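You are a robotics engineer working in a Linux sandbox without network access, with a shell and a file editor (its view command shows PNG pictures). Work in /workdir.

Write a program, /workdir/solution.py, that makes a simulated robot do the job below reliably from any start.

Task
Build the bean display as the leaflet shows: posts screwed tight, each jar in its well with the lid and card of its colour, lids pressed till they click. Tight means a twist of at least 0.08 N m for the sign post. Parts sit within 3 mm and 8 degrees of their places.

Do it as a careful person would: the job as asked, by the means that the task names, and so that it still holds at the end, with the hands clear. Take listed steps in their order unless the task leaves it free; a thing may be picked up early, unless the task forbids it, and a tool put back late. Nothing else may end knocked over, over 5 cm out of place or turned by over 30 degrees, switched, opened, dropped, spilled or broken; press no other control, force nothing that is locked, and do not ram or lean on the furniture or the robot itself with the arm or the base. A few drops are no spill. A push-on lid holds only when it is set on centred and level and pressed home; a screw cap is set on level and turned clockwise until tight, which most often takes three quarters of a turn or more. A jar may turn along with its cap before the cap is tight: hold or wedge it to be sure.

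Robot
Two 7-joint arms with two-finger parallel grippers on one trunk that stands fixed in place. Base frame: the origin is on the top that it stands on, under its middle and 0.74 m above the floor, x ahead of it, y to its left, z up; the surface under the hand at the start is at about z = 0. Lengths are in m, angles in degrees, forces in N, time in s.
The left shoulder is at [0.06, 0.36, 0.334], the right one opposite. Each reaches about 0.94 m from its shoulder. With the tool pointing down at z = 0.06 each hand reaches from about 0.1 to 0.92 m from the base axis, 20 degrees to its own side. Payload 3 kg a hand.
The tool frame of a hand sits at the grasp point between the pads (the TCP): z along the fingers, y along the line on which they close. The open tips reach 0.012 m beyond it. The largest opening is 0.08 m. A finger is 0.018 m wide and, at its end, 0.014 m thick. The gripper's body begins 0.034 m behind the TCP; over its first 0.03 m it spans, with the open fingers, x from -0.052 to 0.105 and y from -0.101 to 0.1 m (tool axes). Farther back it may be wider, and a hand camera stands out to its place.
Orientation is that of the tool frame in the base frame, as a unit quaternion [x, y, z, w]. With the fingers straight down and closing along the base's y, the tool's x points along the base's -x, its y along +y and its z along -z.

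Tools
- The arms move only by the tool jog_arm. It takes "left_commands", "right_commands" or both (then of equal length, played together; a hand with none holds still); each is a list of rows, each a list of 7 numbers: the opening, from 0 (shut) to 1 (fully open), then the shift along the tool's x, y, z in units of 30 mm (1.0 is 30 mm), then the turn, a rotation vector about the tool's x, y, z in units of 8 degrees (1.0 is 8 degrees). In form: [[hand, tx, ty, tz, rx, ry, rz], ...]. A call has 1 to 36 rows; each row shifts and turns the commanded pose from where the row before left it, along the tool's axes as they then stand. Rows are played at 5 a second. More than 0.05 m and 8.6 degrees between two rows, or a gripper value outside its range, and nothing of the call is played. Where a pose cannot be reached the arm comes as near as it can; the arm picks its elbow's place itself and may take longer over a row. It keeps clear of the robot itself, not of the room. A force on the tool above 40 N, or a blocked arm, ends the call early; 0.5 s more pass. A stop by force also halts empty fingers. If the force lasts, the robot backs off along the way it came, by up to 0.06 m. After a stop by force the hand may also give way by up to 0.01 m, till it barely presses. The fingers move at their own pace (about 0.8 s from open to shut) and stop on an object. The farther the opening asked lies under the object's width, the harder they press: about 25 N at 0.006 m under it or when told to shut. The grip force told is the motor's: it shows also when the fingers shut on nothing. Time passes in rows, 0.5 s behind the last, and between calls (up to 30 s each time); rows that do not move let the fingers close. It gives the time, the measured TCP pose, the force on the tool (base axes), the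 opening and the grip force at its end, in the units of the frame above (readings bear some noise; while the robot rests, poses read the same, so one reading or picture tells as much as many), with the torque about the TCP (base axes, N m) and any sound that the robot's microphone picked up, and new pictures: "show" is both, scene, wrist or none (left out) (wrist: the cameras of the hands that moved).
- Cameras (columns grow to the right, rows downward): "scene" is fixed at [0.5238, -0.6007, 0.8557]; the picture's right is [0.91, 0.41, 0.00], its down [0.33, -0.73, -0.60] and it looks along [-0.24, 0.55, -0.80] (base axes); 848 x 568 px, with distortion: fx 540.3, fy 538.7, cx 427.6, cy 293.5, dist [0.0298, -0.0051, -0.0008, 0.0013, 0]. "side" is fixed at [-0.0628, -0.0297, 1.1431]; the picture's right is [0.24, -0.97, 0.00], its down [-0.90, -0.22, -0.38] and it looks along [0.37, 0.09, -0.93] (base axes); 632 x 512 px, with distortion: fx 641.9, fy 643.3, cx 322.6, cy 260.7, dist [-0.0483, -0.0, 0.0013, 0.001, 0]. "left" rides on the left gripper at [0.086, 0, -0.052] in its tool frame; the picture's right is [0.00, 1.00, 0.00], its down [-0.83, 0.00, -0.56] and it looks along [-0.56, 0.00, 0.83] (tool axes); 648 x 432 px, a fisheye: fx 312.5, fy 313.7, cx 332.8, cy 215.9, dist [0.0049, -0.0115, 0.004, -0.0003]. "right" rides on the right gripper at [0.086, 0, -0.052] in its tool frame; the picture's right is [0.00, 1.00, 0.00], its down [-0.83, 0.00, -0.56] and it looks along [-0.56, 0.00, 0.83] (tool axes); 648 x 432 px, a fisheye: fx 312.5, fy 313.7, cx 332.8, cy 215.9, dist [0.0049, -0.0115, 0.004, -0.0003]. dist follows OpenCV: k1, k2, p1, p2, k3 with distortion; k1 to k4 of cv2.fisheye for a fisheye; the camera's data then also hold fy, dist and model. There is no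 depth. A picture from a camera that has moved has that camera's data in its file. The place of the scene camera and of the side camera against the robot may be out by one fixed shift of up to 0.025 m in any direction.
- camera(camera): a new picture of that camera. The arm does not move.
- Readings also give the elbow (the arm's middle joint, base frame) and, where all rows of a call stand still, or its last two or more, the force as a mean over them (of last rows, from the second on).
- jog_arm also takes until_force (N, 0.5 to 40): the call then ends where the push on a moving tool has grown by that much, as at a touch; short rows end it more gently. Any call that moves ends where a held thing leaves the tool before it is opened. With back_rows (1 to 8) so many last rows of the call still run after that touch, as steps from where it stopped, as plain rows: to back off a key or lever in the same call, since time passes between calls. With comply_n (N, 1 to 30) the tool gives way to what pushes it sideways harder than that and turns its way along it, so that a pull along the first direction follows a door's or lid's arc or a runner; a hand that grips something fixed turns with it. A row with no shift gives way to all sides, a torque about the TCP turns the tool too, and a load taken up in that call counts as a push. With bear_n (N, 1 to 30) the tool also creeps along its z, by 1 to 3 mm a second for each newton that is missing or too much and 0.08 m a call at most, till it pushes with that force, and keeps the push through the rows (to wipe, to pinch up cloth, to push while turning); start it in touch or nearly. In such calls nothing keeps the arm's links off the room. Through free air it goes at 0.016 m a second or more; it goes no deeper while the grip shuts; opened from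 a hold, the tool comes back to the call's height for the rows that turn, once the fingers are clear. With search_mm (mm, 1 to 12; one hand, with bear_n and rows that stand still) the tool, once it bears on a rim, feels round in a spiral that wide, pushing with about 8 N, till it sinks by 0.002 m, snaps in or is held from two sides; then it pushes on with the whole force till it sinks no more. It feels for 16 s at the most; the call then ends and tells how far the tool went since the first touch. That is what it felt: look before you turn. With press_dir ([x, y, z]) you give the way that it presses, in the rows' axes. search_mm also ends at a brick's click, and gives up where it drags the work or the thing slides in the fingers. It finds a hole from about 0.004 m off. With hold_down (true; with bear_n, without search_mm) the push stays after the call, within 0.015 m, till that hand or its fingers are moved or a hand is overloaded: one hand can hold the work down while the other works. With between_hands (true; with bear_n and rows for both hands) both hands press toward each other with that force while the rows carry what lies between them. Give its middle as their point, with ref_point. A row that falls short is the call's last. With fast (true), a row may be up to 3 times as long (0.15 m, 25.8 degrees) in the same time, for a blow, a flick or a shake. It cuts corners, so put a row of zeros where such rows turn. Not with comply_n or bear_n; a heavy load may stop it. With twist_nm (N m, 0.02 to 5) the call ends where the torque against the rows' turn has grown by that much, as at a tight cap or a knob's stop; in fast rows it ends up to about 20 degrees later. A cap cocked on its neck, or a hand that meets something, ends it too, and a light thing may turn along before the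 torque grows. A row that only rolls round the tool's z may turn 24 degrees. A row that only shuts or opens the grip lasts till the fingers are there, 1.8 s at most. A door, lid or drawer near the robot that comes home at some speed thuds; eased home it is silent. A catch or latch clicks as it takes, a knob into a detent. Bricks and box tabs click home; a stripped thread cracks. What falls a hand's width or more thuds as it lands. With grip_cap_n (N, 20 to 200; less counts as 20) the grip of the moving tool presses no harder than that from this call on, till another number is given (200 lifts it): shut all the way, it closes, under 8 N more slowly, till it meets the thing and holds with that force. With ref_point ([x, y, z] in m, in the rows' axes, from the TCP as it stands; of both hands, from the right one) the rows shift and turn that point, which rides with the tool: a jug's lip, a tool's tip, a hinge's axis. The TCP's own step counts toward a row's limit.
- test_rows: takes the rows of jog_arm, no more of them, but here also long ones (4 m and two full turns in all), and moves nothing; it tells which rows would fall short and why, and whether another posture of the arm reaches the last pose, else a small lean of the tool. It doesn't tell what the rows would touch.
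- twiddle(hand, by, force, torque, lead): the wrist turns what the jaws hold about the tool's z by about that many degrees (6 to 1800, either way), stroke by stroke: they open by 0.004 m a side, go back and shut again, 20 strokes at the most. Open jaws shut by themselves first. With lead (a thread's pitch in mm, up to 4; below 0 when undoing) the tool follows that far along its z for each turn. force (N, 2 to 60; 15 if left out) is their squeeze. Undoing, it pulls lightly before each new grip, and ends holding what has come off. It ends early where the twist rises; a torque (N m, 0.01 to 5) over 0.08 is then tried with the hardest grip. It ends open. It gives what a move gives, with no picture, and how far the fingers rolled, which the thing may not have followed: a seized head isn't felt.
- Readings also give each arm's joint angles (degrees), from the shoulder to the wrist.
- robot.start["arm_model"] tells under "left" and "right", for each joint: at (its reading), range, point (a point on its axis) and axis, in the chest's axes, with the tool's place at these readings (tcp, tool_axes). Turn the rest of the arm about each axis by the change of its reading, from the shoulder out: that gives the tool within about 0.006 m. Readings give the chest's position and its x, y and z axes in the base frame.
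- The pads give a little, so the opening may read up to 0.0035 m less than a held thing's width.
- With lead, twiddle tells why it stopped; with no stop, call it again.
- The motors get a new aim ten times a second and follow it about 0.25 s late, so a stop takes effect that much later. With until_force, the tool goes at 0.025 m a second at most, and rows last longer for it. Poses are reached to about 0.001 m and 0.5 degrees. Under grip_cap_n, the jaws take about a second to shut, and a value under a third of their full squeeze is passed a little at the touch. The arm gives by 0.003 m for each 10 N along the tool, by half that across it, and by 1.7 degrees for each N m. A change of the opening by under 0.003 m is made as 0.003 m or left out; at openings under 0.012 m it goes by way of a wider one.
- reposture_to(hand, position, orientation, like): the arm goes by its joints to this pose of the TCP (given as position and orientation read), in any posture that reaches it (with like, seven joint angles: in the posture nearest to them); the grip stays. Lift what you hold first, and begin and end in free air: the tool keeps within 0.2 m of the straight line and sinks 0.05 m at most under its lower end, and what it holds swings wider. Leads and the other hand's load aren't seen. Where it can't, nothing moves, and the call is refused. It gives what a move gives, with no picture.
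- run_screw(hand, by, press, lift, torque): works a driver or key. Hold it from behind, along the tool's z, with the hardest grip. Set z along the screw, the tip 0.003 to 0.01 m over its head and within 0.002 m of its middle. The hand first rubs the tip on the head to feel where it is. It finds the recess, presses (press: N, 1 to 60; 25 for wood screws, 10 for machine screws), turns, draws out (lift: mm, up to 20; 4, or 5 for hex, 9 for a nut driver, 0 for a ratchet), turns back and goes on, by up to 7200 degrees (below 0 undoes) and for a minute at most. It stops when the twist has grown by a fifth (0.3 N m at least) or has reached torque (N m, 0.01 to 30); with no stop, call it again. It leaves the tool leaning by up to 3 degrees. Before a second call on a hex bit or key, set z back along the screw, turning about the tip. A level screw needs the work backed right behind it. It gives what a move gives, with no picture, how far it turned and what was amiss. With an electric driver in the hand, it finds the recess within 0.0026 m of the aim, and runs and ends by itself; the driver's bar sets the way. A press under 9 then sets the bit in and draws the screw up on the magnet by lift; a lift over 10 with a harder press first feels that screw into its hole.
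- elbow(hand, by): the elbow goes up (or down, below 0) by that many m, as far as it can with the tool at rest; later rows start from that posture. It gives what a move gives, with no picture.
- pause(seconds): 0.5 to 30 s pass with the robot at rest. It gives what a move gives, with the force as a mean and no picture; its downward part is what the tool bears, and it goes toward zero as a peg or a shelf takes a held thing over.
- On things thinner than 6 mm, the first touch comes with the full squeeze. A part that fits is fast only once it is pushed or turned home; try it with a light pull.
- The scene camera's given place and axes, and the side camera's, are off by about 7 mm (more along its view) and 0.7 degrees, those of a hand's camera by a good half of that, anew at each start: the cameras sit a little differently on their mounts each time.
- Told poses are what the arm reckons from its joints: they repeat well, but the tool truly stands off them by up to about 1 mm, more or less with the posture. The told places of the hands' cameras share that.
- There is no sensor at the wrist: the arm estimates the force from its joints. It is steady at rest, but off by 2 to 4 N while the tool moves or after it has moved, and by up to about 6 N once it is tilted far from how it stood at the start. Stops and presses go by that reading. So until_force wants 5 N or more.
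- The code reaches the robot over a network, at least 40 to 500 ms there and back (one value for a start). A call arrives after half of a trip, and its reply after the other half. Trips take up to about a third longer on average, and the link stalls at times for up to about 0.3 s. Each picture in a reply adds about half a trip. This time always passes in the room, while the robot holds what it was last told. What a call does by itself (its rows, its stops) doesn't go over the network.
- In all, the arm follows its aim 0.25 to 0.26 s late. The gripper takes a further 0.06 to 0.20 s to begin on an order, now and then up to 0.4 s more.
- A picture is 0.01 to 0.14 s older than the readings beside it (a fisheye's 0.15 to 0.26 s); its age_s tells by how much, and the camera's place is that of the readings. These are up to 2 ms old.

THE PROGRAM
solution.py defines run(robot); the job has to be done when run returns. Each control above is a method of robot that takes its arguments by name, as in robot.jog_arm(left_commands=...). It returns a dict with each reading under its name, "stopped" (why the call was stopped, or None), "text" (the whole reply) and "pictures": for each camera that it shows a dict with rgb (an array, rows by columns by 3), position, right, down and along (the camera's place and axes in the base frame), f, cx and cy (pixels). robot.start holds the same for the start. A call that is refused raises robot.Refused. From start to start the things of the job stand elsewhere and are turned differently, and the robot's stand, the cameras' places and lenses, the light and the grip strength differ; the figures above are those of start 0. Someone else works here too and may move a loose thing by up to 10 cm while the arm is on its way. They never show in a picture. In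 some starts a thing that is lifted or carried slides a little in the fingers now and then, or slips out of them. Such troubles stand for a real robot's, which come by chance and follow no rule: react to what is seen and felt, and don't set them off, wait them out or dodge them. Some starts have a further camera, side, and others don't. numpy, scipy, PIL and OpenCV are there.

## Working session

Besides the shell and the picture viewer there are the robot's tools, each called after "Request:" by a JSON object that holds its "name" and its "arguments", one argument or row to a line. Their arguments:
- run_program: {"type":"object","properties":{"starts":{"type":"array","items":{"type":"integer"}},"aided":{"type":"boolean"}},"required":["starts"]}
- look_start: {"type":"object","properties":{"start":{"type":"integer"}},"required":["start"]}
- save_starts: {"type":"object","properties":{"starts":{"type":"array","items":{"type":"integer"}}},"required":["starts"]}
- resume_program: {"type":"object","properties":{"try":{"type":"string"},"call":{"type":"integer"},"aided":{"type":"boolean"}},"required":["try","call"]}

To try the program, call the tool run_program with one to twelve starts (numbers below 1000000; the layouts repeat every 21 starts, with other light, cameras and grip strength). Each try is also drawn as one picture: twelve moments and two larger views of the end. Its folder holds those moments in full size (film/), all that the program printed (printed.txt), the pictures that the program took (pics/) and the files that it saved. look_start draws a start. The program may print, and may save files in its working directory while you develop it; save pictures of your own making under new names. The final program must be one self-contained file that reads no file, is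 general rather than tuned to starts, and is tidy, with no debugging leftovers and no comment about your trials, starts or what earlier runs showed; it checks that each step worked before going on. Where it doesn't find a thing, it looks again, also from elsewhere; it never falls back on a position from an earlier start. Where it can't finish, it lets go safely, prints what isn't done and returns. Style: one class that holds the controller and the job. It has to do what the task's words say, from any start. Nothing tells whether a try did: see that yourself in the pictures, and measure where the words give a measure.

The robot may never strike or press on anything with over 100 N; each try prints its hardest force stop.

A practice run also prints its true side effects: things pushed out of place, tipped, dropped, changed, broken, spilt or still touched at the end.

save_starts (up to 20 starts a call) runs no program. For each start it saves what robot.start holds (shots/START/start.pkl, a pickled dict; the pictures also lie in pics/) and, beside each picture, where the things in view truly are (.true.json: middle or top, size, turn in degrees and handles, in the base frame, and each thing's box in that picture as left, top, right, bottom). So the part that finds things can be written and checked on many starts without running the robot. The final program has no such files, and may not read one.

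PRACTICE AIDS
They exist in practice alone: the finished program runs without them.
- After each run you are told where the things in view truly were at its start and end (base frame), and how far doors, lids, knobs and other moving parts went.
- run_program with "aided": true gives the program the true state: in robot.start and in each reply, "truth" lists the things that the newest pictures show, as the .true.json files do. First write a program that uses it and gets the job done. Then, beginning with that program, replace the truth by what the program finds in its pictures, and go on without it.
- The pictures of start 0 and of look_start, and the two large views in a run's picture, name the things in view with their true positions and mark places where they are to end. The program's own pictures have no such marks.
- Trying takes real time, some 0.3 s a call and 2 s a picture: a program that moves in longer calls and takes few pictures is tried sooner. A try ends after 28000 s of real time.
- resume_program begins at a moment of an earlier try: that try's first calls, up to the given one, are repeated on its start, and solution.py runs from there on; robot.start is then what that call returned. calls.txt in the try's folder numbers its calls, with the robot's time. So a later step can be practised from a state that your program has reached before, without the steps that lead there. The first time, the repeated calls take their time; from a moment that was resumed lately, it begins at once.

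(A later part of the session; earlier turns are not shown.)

Request:
{"name": "run_program", "arguments": {
  "starts": [0,13,18,20,44,45,46,47,48,49,51,53],
  "aided": true
}}

```text
start 0: the program ran to its end; ended at 325 s after 124 calls; force stops 0; side effects: none; picture: runs/029_start0/film.png
truly, at the start (base frame, m): house blend jar middle [0.485, 0.402, 0.031], turned -29.0 degrees; house blend card middle [0.324, -0.301, 0.028], turned -81.0 degrees; highland coffee jar middle [0.268, 0.289, 0.031], turned -107.0 degrees; highland coffee card middle [0.312, -0.222, 0.028], turned -81.0 degrees; filter coffee jar middle [0.125, 0.231, 0.031], turned 135.0 degrees; filter coffee card middle [0.379, -0.293, 0.028], turned -81.0 degrees; valley coffee jar middle [0.26, 0.372, 0.031], turned 139.0 degrees; valley coffee card middle [0.367, -0.214, 0.028], turned -81.0 degrees; brass finial middle [0.446, -0.16, 0.013], turned 174.0 degrees; brass finial middle [0.038, 0.186, 0.013], turned 157.0 degrees; header sign middle [0.368, 0.029, 0.023], turned -93.0 degrees; jar lid middle [0.185, -0.341, 0.008], turned 98.0 degrees; jar lid middle [0.552, 0.317, 0.008], turned 25.0 degrees; jar lid middle [0.505, -0.338, 0.008], turned -21.0 degrees; jar lid middle [0.448, -0.092, 0.008], turned -93.0 degrees; sign post middle [0.381, 0.325, 0.09], turned -82.0 degrees
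truly, at the end (base frame, m): house blend jar middle [0.485, 0.402, 0.031], turned -29.0 degrees; house blend card middle [0.324, -0.301, 0.028], turned -81.0 degrees; highland coffee jar middle [0.262, 0.29, 0.031], turned -108.0 degrees; highland coffee card middle [0.312, -0.222, 0.028], turned -81.0 degrees; filter coffee jar middle [0.125, 0.231, 0.031], turned 135.0 degrees; filter coffee card middle [0.379, -0.293, 0.028], turned -81.0 degrees; valley coffee jar middle [0.26, 0.372, 0.031], turned 139.0 degrees; valley coffee card middle [0.367, -0.214, 0.028], turned -81.0 degrees; brass finial middle [0.446, -0.16, 0.013], turned 174.0 degrees; brass finial middle [0.038, 0.186, 0.013], turned 157.0 degrees; header sign middle [0.368, 0.029, 0.023], turned -93.0 degrees; jar lid middle [0.185, -0.341, 0.008], turned 98.0 degrees; jar lid middle [0.552, 0.317, 0.008], turned 25.0 degrees; jar lid middle [0.505, -0.338, 0.008], turned -21.0 degrees; jar lid middle [0.448, -0.092, 0.008], turned -93.0 degrees; sign post middle [0.288, 0.226, 0.009], turned -92.0 degrees
RuntimeError: no way was found to seat each post
32 pics; 124 calls; cpu 34 clock 324.8

start 13: the program ran to its end; ended at 733 s after 264 calls; force stops 0; side effects: none; picture: runs/029_start13/film.png
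truly, at the start (base frame, m): house blend jar middle [0.509, 0.275, 0.031], turned -98.0 degrees; house blend card middle [0.31, -0.359, 0.028], turned -90.0 degrees; highland coffee jar middle [0.089, -0.038, 0.031], turned 169.0 degrees; highland coffee card middle [0.31, -0.279, 0.028], turned -90.0 degrees; filter coffee jar middle [0.319, 0.236, 0.031], turned -143.0 degrees; filter coffee card middle [0.366, -0.359, 0.028], turned -90.0 degrees; valley coffee jar middle [0.066, 0.187, 0.031], turned -122.0 degrees; valley coffee card middle [0.366, -0.279, 0.028], turned -90.0 degrees; brass finial middle [0.485, 0.022, 0.013], turned 95.0 degrees; brass finial middle [0.206, 0.257, 0.013], turned 137.0 degrees; header sign middle [0.387, -0.034, 0.023], turned -91.0 degrees; jar lid middle [0.491, -0.339, 0.008], turned -136.0 degrees; jar lid middle [0.451, -0.082, 0.008], turned -129.0 degrees; jar lid middle [0.217, -0.303, 0.008], turned -55.0 degrees; jar lid middle [0.277, -0.502, 0.008], turned -155.0 degrees; sign post middle [0.41, 0.268, 0.09], turned -81.0 degrees
truly, at the end (base frame, m): house blend jar middle [0.509, 0.275, 0.031], turned -98.0 degrees; house blend card middle [0.31, -0.359, 0.028], turned -90.0 degrees; highland coffee jar middle [0.089, -0.038, 0.031], turned 169.0 degrees; highland coffee card middle [0.31, -0.279, 0.028], turned -90.0 degrees; filter coffee jar middle [0.319, 0.236, 0.031], turned -143.0 degrees; filter coffee card middle [0.366, -0.359, 0.028], turned -90.0 degrees; valley coffee jar middle [0.066, 0.187, 0.031], turned -122.0 degrees; valley coffee card middle [0.366, -0.279, 0.028], turned -90.0 degrees; brass finial middle [0.298, -0.183, 0.181], turned 5.0 degrees; brass finial middle [0.166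, 0.234, 0.01], turned 120.0 degrees; header sign middle [0.297, -0.017, 0.146], turned -90.0 degrees; jar lid middle [0.491, -0.339, 0.008], turned -136.0 degrees; jar lid middle [0.451, -0.082, 0.008], turned -129.0 degrees; jar lid middle [0.217, -0.303, 0.008], turned -55.0 degrees; jar lid middle [0.277, -0.502, 0.008], turned -155.0 degrees; sign post middle [0.298, -0.182, 0.1], turned -129.0 degrees
RuntimeError: no way was found to seat each finial
63 pics; 264 calls; cpu 58 clock 733.3

start 18: the program ran to its end; ended at 580 s after 318 calls; force stops 0; side effects: none; picture: runs/029_start18/film.png
truly, at the start (base frame, m): house blend jar middle [0.14, 0.176, 0.031], turned -15.0 degrees; house blend card middle [0.328, -0.454, 0.028], turned -92.0 degrees; highland coffee jar middle [0.493, 0.327, 0.031], turned 127.0 degrees; highland coffee card middle [0.33, -0.374, 0.028], turned -92.0 degrees; filter coffee jar middle [0.451, 0.116, 0.031], turned -112.0 degrees; filter coffee card middle [0.384, -0.455, 0.028], turned -92.0 degrees; valley coffee jar middle [0.242, 0.32, 0.031], turned -136.0 degrees; valley coffee card middle [0.386, -0.375, 0.028], turned -92.0 degrees; brass finial middle [0.402, -0.168, 0.013], turned -47.0 degrees; brass finial middle [0.514, 0.182, 0.013], turned 161.0 degrees; header sign middle [0.358, -0.07, 0.023], turned -90.0 degrees; jar lid middle [0.468, -0.492, 0.008], turned 121.0 degrees; jar lid middle [0.459, -0.086, 0.008], turned 61.0 degrees; jar lid middle [0.094, -0.081, 0.008], turned 164.0 degrees; jar lid middle [0.415, -0.234, 0.008], turned 84.0 degrees; sign post middle [0.277, 0.234, 0.09], turned -56.0 degrees
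truly, at the end (base frame, m): house blend jar middle [0.261, 0.018, 0.053], turned 6.0 degrees; house blend card middle [0.328, -0.454, 0.028], turned -92.0 degrees; highland coffee jar middle [0.417, 0.372, 0.026], turned 58.0 degrees; highland coffee card middle [0.466, -0.264, 0.002], turned -41.0 degrees; filter coffee jar middle [0.421, 0.026, 0.026], turned 92.0 degrees; filter coffee card middle [0.378, -0.454, 0.018], turned -82.0 degrees; valley coffee jar middle [0.236, 0.316, 0.031], turned -136.0 degrees; valley coffee card middle [0.294, -0.281, 0.002], turned 176.0 degrees; brass finial middle [0.402, -0.168, 0.013], turned -47.0 degrees; brass finial middle [0.514, 0.182, 0.013], turned 161.0 degrees; header sign middle [0.299, -0.071, 0.051], turned -90.0 degrees; jar lid middle [0.429, -0.559, 0.008], turned 118.0 degrees; jar lid middle [0.48, -0.031, 0.008], turned -106.0 degrees; jar lid middle [0.105, -0.079, 0.008], turned 163.0 degrees; jar lid middle [0.259, -0.196, 0.022], turned 35.0 degrees; sign post middle [0.277, 0.234, 0.09], turned -56.0 degrees
58 pics; 318 calls; cpu 34 clock 579.7

start 20: the program ran to its end; ended at 594 s after 316 calls; force stops 0; side effects: none; picture: runs/029_start20/film.png
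truly, at the start (base frame, m): house blend jar middle [0.113, 0.159, 0.031], turned 83.0 degrees; house blend card middle [0.25, -0.345, 0.028], turned -96.0 degrees; highland coffee jar middle [0.306, 0.513, 0.031], turned -30.0 degrees; highland coffee card middle [0.258, -0.265, 0.028], turned -96.0 degrees; filter coffee jar middle [0.183, 0.292, 0.031], turned -20.0 degrees; filter coffee card middle [0.306, -0.35, 0.028], turned -96.0 degrees; valley coffee jar middle [0.263, 0.42, 0.031], turned 37.0 degrees; valley coffee card middle [0.314, -0.271, 0.028], turned -96.0 degrees; brass finial middle [0.405, 0.183, 0.013], turned -33.0 degrees; brass finial middle [0.427, -0.077, 0.013], turned -3.0 degrees; header sign middle [0.358, 0.03, 0.023], turned -90.0 degrees; jar lid middle [0.035, -0.202, 0.008], turned 139.0 degrees; jar lid middle [0.433, 0.089, 0.008], turned -132.0 degrees; jar lid middle [0.564, -0.309, 0.008], turned 176.0 degrees; jar lid middle [0.397, -0.234, 0.008], turned 130.0 degrees; sign post middle [0.377, 0.334, 0.09], turned -111.0 degrees
truly, at the end (base frame, m): house blend jar middle [0.091, 0.091, 0.026], turned 162.0 degrees; house blend card middle [0.196, -0.347, 0.002], turned -152.0 degrees; highland coffee jar middle [0.451, 0.337, 0.026], turned -117.0 degrees; highland coffee card middle [0.259, -0.264, 0.028], turned -96.0 degrees; filter coffee jar middle [0.183, 0.292, 0.031], turned -20.0 degrees; filter coffee card middle [0.277, -0.315, 0.039], turned -99.0 degrees; valley coffee jar middle [0.378, 0.361, 0.043], turned 86.0 degrees; valley coffee card middle [0.314, -0.271, 0.028], turned -96.0 degrees; brass finial middle [0.405, 0.183, 0.013], turned -33.0 degrees; brass finial middle [0.427, -0.077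, 0.013], turned -3.0 degrees; header sign middle [0.357, 0.034, 0.009], turned -91.0 degrees; jar lid middle [0.112, -0.164, 0.008], turned 125.0 degrees; jar lid middle [0.433, 0.089, 0.008], turned -132.0 degrees; jar lid middle [0.439, -0.112, 0.008], turned -154.0 degrees; jar lid middle [0.398, -0.232, 0.008], turned 131.0 degrees; sign post middle [0.297, 0.414, 0.009], turned 9.0 degrees
58 pics; 316 calls; cpu 34 clock 593.4

start 44: the program ran to its end; ended at 1369 s after 615 calls; force stops 0; side effects: none; picture: runs/029_start44/film.png
truly, at the start (base frame, m): house blend jar middle [0.51, 0.16, 0.031], turned 0.0 degrees; house blend card middle [0.298, -0.505, 0.028], turned -75.0 degrees; highland coffee jar middle [0.063, 0.108, 0.031], turned 153.0 degrees; highland coffee card middle [0.278, -0.428, 0.028], turned -75.0 degrees; filter coffee jar middle [0.413, 0.147, 0.031], turned -180.0 degrees; filter coffee card middle [0.352, -0.491, 0.028], turned -75.0 degrees; valley coffee jar middle [0.148, 0.074, 0.031], turned -145.0 degrees; valley coffee card middle [0.332, -0.413, 0.028], turned -75.0 degrees; brass finial middle [0.425, 0.046, 0.013], turned 9.0 degrees; brass finial middle [0.419, -0.267, 0.013], turned -172.0 degrees; header sign middle [0.368, -0.161, 0.023], turned -91.0 degrees; jar lid middle [0.14, -0.529, 0.008], turned -155.0 degrees; jar lid middle [0.44, -0.097, 0.008], turned -94.0 degrees; jar lid middle [0.458, -0.419, 0.008], turned 8.0 degrees; jar lid middle [0.463, -0.505, 0.008], turned -5.0 degrees; sign post middle [0.314, 0.158, 0.09], turned -89.0 degrees
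truly, at the end (base frame, m): house blend jar middle [0.265, -0.026, 0.045], turned -57.0 degrees; house blend card middle [0.214, -0.031, 0.037], turned -88.0 degrees; highland coffee jar middle [0.268, -0.112, 0.045], turned 141.0 degrees; highland coffee card middle [0.218, -0.113, 0.037], turned -88.0 degrees; filter coffee jar middle [0.272, -0.194, 0.045], turned 138.0 degrees; filter coffee card middle [0.221, -0.197, 0.037], turned 92.0 degrees; valley coffee jar middle [0.275, -0.281, 0.045], turned -21.0 degrees; valley coffee card middle [0.225, -0.281, 0.037], turned -88.0 degrees; brass finial middle [0.317, -0.317, 0.181], turned -19.0 degrees; brass finial middle [0.304, 0.013, 0.181], turned -49.0 degrees; header sign middle [0.311, -0.152, 0.146], turned -88.0 degrees; jar lid middle [0.265, -0.026, 0.074], turned 74.0 degrees; jar lid middle [0.268, -0.112, 0.074], turned -107.0 degrees; jar lid middle [0.272, -0.194, 0.074], turned 113.0 degrees; jar lid middle [0.275, -0.281, 0.074], turned 92.0 degrees; sign post middle [0.304, 0.013, 0.1], turned -91.0 degrees
145 pics; 615 calls; cpu 121 clock 1369.0

start 45: the program ran to its end; ended at 1505 s after 664 calls; force stops 0; side effects: none; picture: runs/029_start45/film.png
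truly, at the start (base frame, m): house blend jar middle [0.389, 0.049, 0.031], turned -150.0 degrees; house blend card middle [0.289, -0.499, 0.028], turned -96.0 degrees; highland coffee jar middle [0.178, 0.257, 0.031], turned 179.0 degrees; highland coffee card middle [0.297, -0.42, 0.028], turned -96.0 degrees; filter coffee jar middle [0.032, 0.211, 0.031], turned 51.0 degrees; filter coffee card middle [0.344, -0.505, 0.028], turned -96.0 degrees; valley coffee jar middle [0.008, 0.099, 0.031], turned 118.0 degrees; valley coffee card middle [0.352, -0.425, 0.028], turned -96.0 degrees; brass finial middle [0.094, -0.082, 0.013], turned -1.0 degrees; brass finial middle [0.281, 0.349, 0.013], turned -133.0 degrees; header sign middle [0.314, -0.123, 0.023], turned -91.0 degrees; jar lid middle [0.199, -0.506, 0.008], turned -163.0 degrees; jar lid middle [0.379, -0.038, 0.008], turned -160.0 degrees; jar lid middle [0.195, -0.382, 0.008], turned -24.0 degrees; jar lid middle [0.376, -0.329, 0.008], turned 12.0 degrees; sign post middle [0.262, 0.187, 0.09], turned -84.0 degrees
truly, at the end (base frame, m): house blend jar middle [0.226, -0.013, 0.045], turned -107.0 degrees; house blend card middle [0.176, -0.011, 0.037], turned 87.0 degrees; highland coffee jar middle [0.221, -0.097, 0.045], turned -102.0 degrees; highland coffee card middle [0.171, -0.096, 0.037], turned 87.0 degrees; filter coffee jar middle [0.217, -0.183, 0.045], turned 168.0 degrees; filter coffee card middle [0.167, -0.179, 0.037], turned 87.0 degrees; valley coffee jar middle [0.214, -0.266, 0.045], turned 145.0 degrees; valley coffee card middle [0.163, -0.263, 0.037], turned -93.0 degrees; brass finial middle [0.251, -0.307, 0.181], turned 101.0 degrees; brass finial middle [0.268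, 0.023, 0.181], turned -111.0 degrees; header sign middle [0.259, -0.142, 0.146], turned -93.0 degrees; jar lid middle [0.226, -0.013, 0.074], turned 119.0 degrees; jar lid middle [0.221, -0.097, 0.074], turned -131.0 degrees; jar lid middle [0.217, -0.183, 0.074], turned 62.0 degrees; jar lid middle [0.214, -0.266, 0.074], turned 99.0 degrees; sign post middle [0.268, 0.023, 0.1], turned -85.0 degrees
146 pics; 664 calls; cpu 171 clock 1505.1

start 46: the program ran to its end; ended at 1598 s after 663 calls; force stops 1, the hardest at 40 N; side effects: none; picture: runs/029_start46/film.png
truly, at the start (base frame, m): house blend jar middle [0.388, 0.266, 0.031], turned -125.0 degrees; house blend card middle [0.279, -0.522, 0.028], turned -90.0 degrees; highland coffee jar middle [0.106, 0.063, 0.031], turned 131.0 degrees; highland coffee card middle [0.278, -0.442, 0.028], turned -90.0 degrees; filter coffee jar middle [0.071, 0.203, 0.031], turned 0.0 degrees; filter coffee card middle [0.335, -0.521, 0.028], turned -90.0 degrees; valley coffee jar middle [0.229, 0.081, 0.031], turned 61.0 degrees; valley coffee card middle [0.334, -0.441, 0.028], turned -90.0 degrees; brass finial middle [0.398, -0.398, 0.013], turned 176.0 degrees; brass finial middle [0.468, -0.003, 0.013], turned 31.0 degrees; header sign middle [0.358, -0.178, 0.023], turned -89.0 degrees; jar lid middle [0.458, -0.159, 0.008], turned -16.0 degrees; jar lid middle [0.462, -0.499, 0.008], turned 139.0 degrees; jar lid middle [0.438, -0.247, 0.008], turned -120.0 degrees; sign post middle [0.366, 0.115, 0.09], turned -74.0 degrees; sign post middle [0.383, 0.057, 0.09], turned -74.0 degrees
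truly, at the end (base frame, m): house blend jar middle [0.265, -0.024, 0.045], turned -154.0 degrees; house blend card middle [0.216, -0.027, 0.037], turned -88.0 degrees; highland coffee jar middle [0.269, -0.109, 0.045], turned 162.0 degrees; highland coffee card middle [0.217, -0.111, 0.037], turned -88.0 degrees; filter coffee jar middle [0.272, -0.194, 0.045], turned 108.0 degrees; filter coffee card middle [0.222, -0.195, 0.037], turned 92.0 degrees; valley coffee jar middle [0.275, -0.278, 0.045], turned 63.0 degrees; valley coffee card middle [0.224, -0.279, 0.037], turned 92.0 degrees; brass finial middle [0.304, 0.015, 0.181], turned 74.0 degrees; brass finial middle [0.316, -0.314, 0.181], turned -27.0 degrees; header sign middle [0.311, -0.149, 0.146], turned -88.0 degrees; jar lid middle [0.265, -0.024, 0.074], turned -119.0 degrees; jar lid middle [0.269, -0.109, 0.074], turned -30.0 degrees; jar lid middle [0.272, -0.194, 0.074], turned 141.0 degrees; jar lid middle [0.275, -0.278, 0.074], turned 46.0 degrees; sign post middle [0.316, -0.314, 0.1], turned -95.0 degrees
147 pics; 653 calls; cpu 126 clock 1598.4

start 47: the program ran to its end; ended at 1657 s after 638 calls; force stops 0; side effects: none; picture: runs/029_start47/film.png
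truly, at the start (base frame, m): house blend jar middle [0.113, 0.106, 0.031], turned 15.0 degrees; house blend card middle [0.328, -0.49, 0.028], turned -91.0 degrees; highland coffee jar middle [0.238, 0.091, 0.031], turned 140.0 degrees; highland coffee card middle [0.329, -0.41, 0.028], turned -91.0 degrees; filter coffee jar middle [0.421, -0.105, 0.031], turned 0.0 degrees; filter coffee card middle [0.384, -0.492, 0.028], turned -91.0 degrees; valley coffee jar middle [0.267, 0.243, 0.031], turned 79.0 degrees; valley coffee card middle [0.385, -0.412, 0.028], turned -91.0 degrees; brass finial middle [0.461, 0.111, 0.013], turned 179.0 degrees; brass finial middle [0.093, -0.103, 0.013], turned -45.0 degrees; header sign middle [0.354, -0.162, 0.023], turned -91.0 degrees; jar lid middle [0.274, -0.603, 0.008], turned -99.0 degrees; jar lid middle [0.445, -0.004, 0.008], turned 51.0 degrees; jar lid middle [0.112, -0.225, 0.008], turned -66.0 degrees; jar lid middle [0.451, -0.282, 0.008], turned -21.0 degrees; sign post middle [0.398, 0.145, 0.09], turned -90.0 degrees
truly, at the end (base frame, m): house blend jar middle [0.259, -0.019, 0.045], turned -74.0 degrees; house blend card middle [0.209, -0.021, 0.037], turned -89.0 degrees; highland coffee jar middle [0.26, -0.105, 0.045], turned 96.0 degrees; highland coffee card middle [0.21, -0.106, 0.037], turned -89.0 degrees; filter coffee jar middle [0.262, -0.189, 0.045], turned -15.0 degrees; filter coffee card middle [0.211, -0.189, 0.037], turned 91.0 degrees; valley coffee jar middle [0.263, -0.273, 0.045], turned -159.0 degrees; valley coffee card middle [0.212, -0.272, 0.037], turned -89.0 degrees; brass finial middle [0.303, -0.311, 0.181], turned 119.0 degrees; brass finial middle [0.299, 0.019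, 0.181], turned 76.0 degrees; header sign middle [0.301, -0.147, 0.146], turned -89.0 degrees; jar lid middle [0.259, -0.019, 0.074], turned 7.0 degrees; jar lid middle [0.26, -0.105, 0.074], turned 51.0 degrees; jar lid middle [0.262, -0.189, 0.074], turned -52.0 degrees; jar lid middle [0.263, -0.273, 0.074], turned 175.0 degrees; sign post middle [0.303, -0.311, 0.1], turned -144.0 degrees
150 pics; 638 calls; cpu 122 clock 1656.5

start 48: the program ran to its end; ended at 1250 s after 581 calls; force stops 0; side effects: none; picture: runs/029_start48/film.png
truly, at the start (base frame, m): house blend jar middle [0.254, 0.079, 0.031], turned 146.0 degrees; house blend card middle [0.292, -0.501, 0.028], turned -95.0 degrees; highland coffee jar middle [0.126, -0.207, 0.031], turned 125.0 degrees; highland coffee card middle [0.298, -0.421, 0.028], turned -95.0 degrees; filter coffee jar middle [0.195, 0.198, 0.031], turned -64.0 degrees; filter coffee card middle [0.347, -0.505, 0.028], turned -95.0 degrees; valley coffee jar middle [0.343, 0.288, 0.031], turned 114.0 degrees; valley coffee card middle [0.354, -0.426, 0.028], turned -95.0 degrees; brass finial middle [0.147, 0.029, 0.013], turned 19.0 degrees; brass finial middle [0.505, 0.136, 0.013], turned 107.0 degrees; header sign middle [0.355, -0.147, 0.023], turned -90.0 degrees; jar lid middle [0.142, -0.461, 0.008], turned -2.0 degrees; jar lid middle [0.419, -0.103, 0.008], turned -177.0 degrees; jar lid middle [0.439, -0.349, 0.008], turned 164.0 degrees; jar lid middle [0.424, -0.528, 0.008], turned 18.0 degrees; sign post middle [0.375, 0.194, 0.09], turned -87.0 degrees
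truly, at the end (base frame, m): house blend jar middle [0.265, -0.028, 0.045], turned 118.0 degrees; house blend card middle [0.214, -0.03, 0.037], turned -87.0 degrees; highland coffee jar middle [0.268, -0.112, 0.045], turned 172.0 degrees; highland coffee card middle [0.217, -0.114, 0.037], turned -87.0 degrees; filter coffee jar middle [0.272, -0.195, 0.045], turned -18.0 degrees; filter coffee card middle [0.222, -0.197, 0.037], turned 93.0 degrees; valley coffee jar middle [0.276, -0.279, 0.045], turned -123.0 degrees; valley coffee card middle [0.226, -0.281, 0.037], turned -87.0 degrees; brass finial middle [0.303, 0.013, 0.181], turned 96.0 degrees; brass finial middle [0.318, -0.315, 0.181], turned 79.0 degrees; header sign middle [0.31, -0.151, 0.146], turned -87.0 degrees; jar lid middle [0.265, -0.028, 0.074], turned -150.0 degrees; jar lid middle [0.268, -0.112, 0.074], turned 156.0 degrees; jar lid middle [0.272, -0.195, 0.074], turned 179.0 degrees; jar lid middle [0.276, -0.279, 0.074], turned 77.0 degrees; sign post middle [0.318, -0.316, 0.1], turned -133.0 degrees
140 pics; 581 calls; cpu 118 clock 1250.2

start 49: the program ran to its end; ended at 1365 s after 598 calls; force stops 1, the hardest at 48 N; side effects: none; picture: runs/029_start49/film.png
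truly, at the start (base frame, m): house blend jar middle [0.074, -0.194, 0.031], turned -64.0 degrees; house blend card middle [0.382, -0.509, 0.028], turned -105.0 degrees; highland coffee jar middle [0.441, -0.029, 0.031], turned -132.0 degrees; highland coffee card middle [0.403, -0.432, 0.028], turned -105.0 degrees; filter coffee jar middle [0.532, 0.134, 0.031], turned 27.0 degrees; filter coffee card middle [0.436, -0.524, 0.028], turned -105.0 degrees; valley coffee jar middle [0.267, 0.105, 0.031], turned -41.0 degrees; valley coffee card middle [0.457, -0.447, 0.028], turned -105.0 degrees; brass finial middle [0.481, -0.163, 0.013], turned -165.0 degrees; brass finial middle [0.1, 0.234, 0.013], turned -75.0 degrees; header sign middle [0.357, -0.169, 0.023], turned -87.0 degrees; jar lid middle [0.169, -0.508, 0.008], turned 16.0 degrees; jar lid middle [0.418, -0.185, 0.008], turned -96.0 degrees; jar lid middle [0.265, -0.419, 0.008], turned -125.0 degrees; jar lid middle [0.464, -0.316, 0.008], turned 163.0 degrees; sign post middle [0.403, 0.123, 0.09], turned -85.0 degrees
truly, at the end (base frame, m): house blend jar middle [0.26, -0.019, 0.045], turned -49.0 degrees; house blend card middle [0.209, -0.021, 0.037], turned -89.0 degrees; highland coffee jar middle [0.261, -0.103, 0.045], turned -147.0 degrees; highland coffee card middle [0.209, -0.104, 0.037], turned -90.0 degrees; filter coffee jar middle [0.262, -0.188, 0.045], turned -15.0 degrees; filter coffee card middle [0.211, -0.189, 0.037], turned 91.0 degrees; valley coffee jar middle [0.263, -0.273, 0.045], turned 95.0 degrees; valley coffee card middle [0.211, -0.272, 0.037], turned -89.0 degrees; brass finial middle [0.303, -0.31, 0.181], turned 121.0 degrees; brass finial middle [0.3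, 0.02, 0.181], turned -89.0 degrees; header sign middle [0.301, -0.145, 0.146], turned 91.0 degrees; jar lid middle [0.26, -0.019, 0.074], turned -119.0 degrees; jar lid middle [0.261, -0.103, 0.074], turned -81.0 degrees; jar lid middle [0.262, -0.188, 0.074], turned -77.0 degrees; jar lid middle [0.263, -0.273, 0.074], turned -62.0 degrees; sign post middle [0.303, -0.31, 0.1], turned -125.0 degrees
146 pics; 598 calls; cpu 125 clock 1365.3

start 51: the program ran to its end; ended at 1650 s after 676 calls; force stops 1, the hardest at 41 N; side effects: none; picture: runs/029_start51/film.png
truly, at the start (base frame, m): house blend jar middle [0.219, 0.355, 0.031], turned -33.0 degrees; house blend card middle [0.272, -0.392, 0.028], turned -92.0 degrees; highland coffee jar middle [0.011, 0.098, 0.031], turned 72.0 degrees; highland coffee card middle [0.275, -0.312, 0.028], turned -92.0 degrees; filter coffee jar middle [0.341, 0.332, 0.031], turned 79.0 degrees; filter coffee card middle [0.328, -0.393, 0.028], turned -92.0 degrees; valley coffee jar middle [0.171, 0.253, 0.031], turned -70.0 degrees; valley coffee card middle [0.331, -0.313, 0.028], turned -92.0 degrees; brass finial middle [0.425, 0.002, 0.013], turned -94.0 degrees; brass finial middle [0.089, 0.195, 0.013], turned -36.0 degrees; header sign middle [0.318, -0.002, 0.023], turned -83.0 degrees; jar lid middle [0.195, -0.502, 0.008], turned -76.0 degrees; jar lid middle [0.411, -0.187, 0.008], turned -103.0 degrees; jar lid middle [0.297, -0.514, 0.008], turned 100.0 degrees; jar lid middle [0.502, -0.334, 0.008], turned 117.0 degrees; sign post middle [0.412, 0.189, 0.09], turned -98.0 degrees
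truly, at the end (base frame, m): house blend jar middle [0.238, 0.055, 0.045], turned -128.0 degrees; house blend card middle [0.187, 0.059, 0.037], turned 85.0 degrees; highland coffee jar middle [0.231, -0.029, 0.045], turned 50.0 degrees; highland coffee card middle [0.18, -0.025, 0.037], turned 85.0 degrees; filter coffee jar middle [0.224, -0.113, 0.045], turned 149.0 degrees; filter coffee card middle [0.173, -0.109, 0.037], turned -95.0 degrees; valley coffee jar middle [0.217, -0.198, 0.045], turned 74.0 degrees; valley coffee card middle [0.165, -0.192, 0.037], turned -95.0 degrees; brass finial middle [0.252, -0.239, 0.181], turned 171.0 degrees; brass finial middle [0.281, 0.089, 0.181], turned -26.0 degrees; header sign middle [0.266, -0.075, 0.146], turned -95.0 degrees; jar lid middle [0.238, 0.055, 0.074], turned 142.0 degrees; jar lid middle [0.231, -0.029, 0.074], turned -68.0 degrees; jar lid middle [0.224, -0.113, 0.074], turned -160.0 degrees; jar lid middle [0.217, -0.198, 0.074], turned -116.0 degrees; sign post middle [0.252, -0.239, 0.1], turned -142.0 degrees
154 pics; 676 calls; cpu 193 clock 1650.4

start 53: the program ran to its end; ended at 1607 s after 636 calls; force stops 1, the hardest at 48 N; side effects: none; picture: runs/029_start53/film.png
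truly, at the start (base frame, m): house blend jar middle [0.284, 0.401, 0.031], turned -98.0 degrees; house blend card middle [0.277, -0.24, 0.028], turned -97.0 degrees; highland coffee jar middle [0.207, 0.406, 0.031], turned -177.0 degrees; highland coffee card middle [0.286, -0.161, 0.028], turned -97.0 degrees; filter coffee jar middle [0.086, 0.145, 0.031], turned 151.0 degrees; filter coffee card middle [0.333, -0.246, 0.028], turned -97.0 degrees; valley coffee jar middle [0.268, 0.524, 0.031], turned -14.0 degrees; valley coffee card middle [0.342, -0.167, 0.028], turned -97.0 degrees; brass finial middle [0.403, 0.22, 0.013], turned -116.0 degrees; brass finial middle [0.151, 0.226, 0.013], turned 157.0 degrees; header sign middle [0.348, 0.112, 0.023], turned -89.0 degrees; jar lid middle [0.436, -0.317, 0.008], turned 51.0 degrees; jar lid middle [0.404, 0.077, 0.008], turned -84.0 degrees; jar lid middle [0.141, -0.132, 0.008], turned -142.0 degrees; jar lid middle [0.406, -0.019, 0.008], turned 96.0 degrees; sign post middle [0.385, 0.461, 0.09], turned -77.0 degrees
truly, at the end (base frame, m): house blend jar middle [0.258, 0.257, 0.045], turned 142.0 degrees; house blend card middle [0.207, 0.256, 0.037], turned 90.0 degrees; highland coffee jar middle [0.259, 0.172, 0.045], turned 93.0 degrees; highland coffee card middle [0.208, 0.172, 0.037], turned -90.0 degrees; filter coffee jar middle [0.259, 0.088, 0.045], turned 136.0 degrees; filter coffee card middle [0.207, 0.088, 0.037], turned -90.0 degrees; valley coffee jar middle [0.258, 0.003, 0.045], turned 136.0 degrees; valley coffee card middle [0.207, 0.005, 0.037], turned -90.0 degrees; brass finial middle [0.299, 0.295, 0.181], turned -57.0 degrees; brass finial middle [0.298, -0.035, 0.181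], turned 158.0 degrees; header sign middle [0.299, 0.13, 0.146], turned -90.0 degrees; jar lid middle [0.258, 0.257, 0.074], turned -169.0 degrees; jar lid middle [0.259, 0.172, 0.074], turned -54.0 degrees; jar lid middle [0.259, 0.088, 0.074], turned -64.0 degrees; jar lid middle [0.258, 0.003, 0.074], turned -159.0 degrees; sign post middle [0.298, -0.035, 0.1], turned -154.0 degrees
150 pics; 636 calls; cpu 159 clock 1606.5
```

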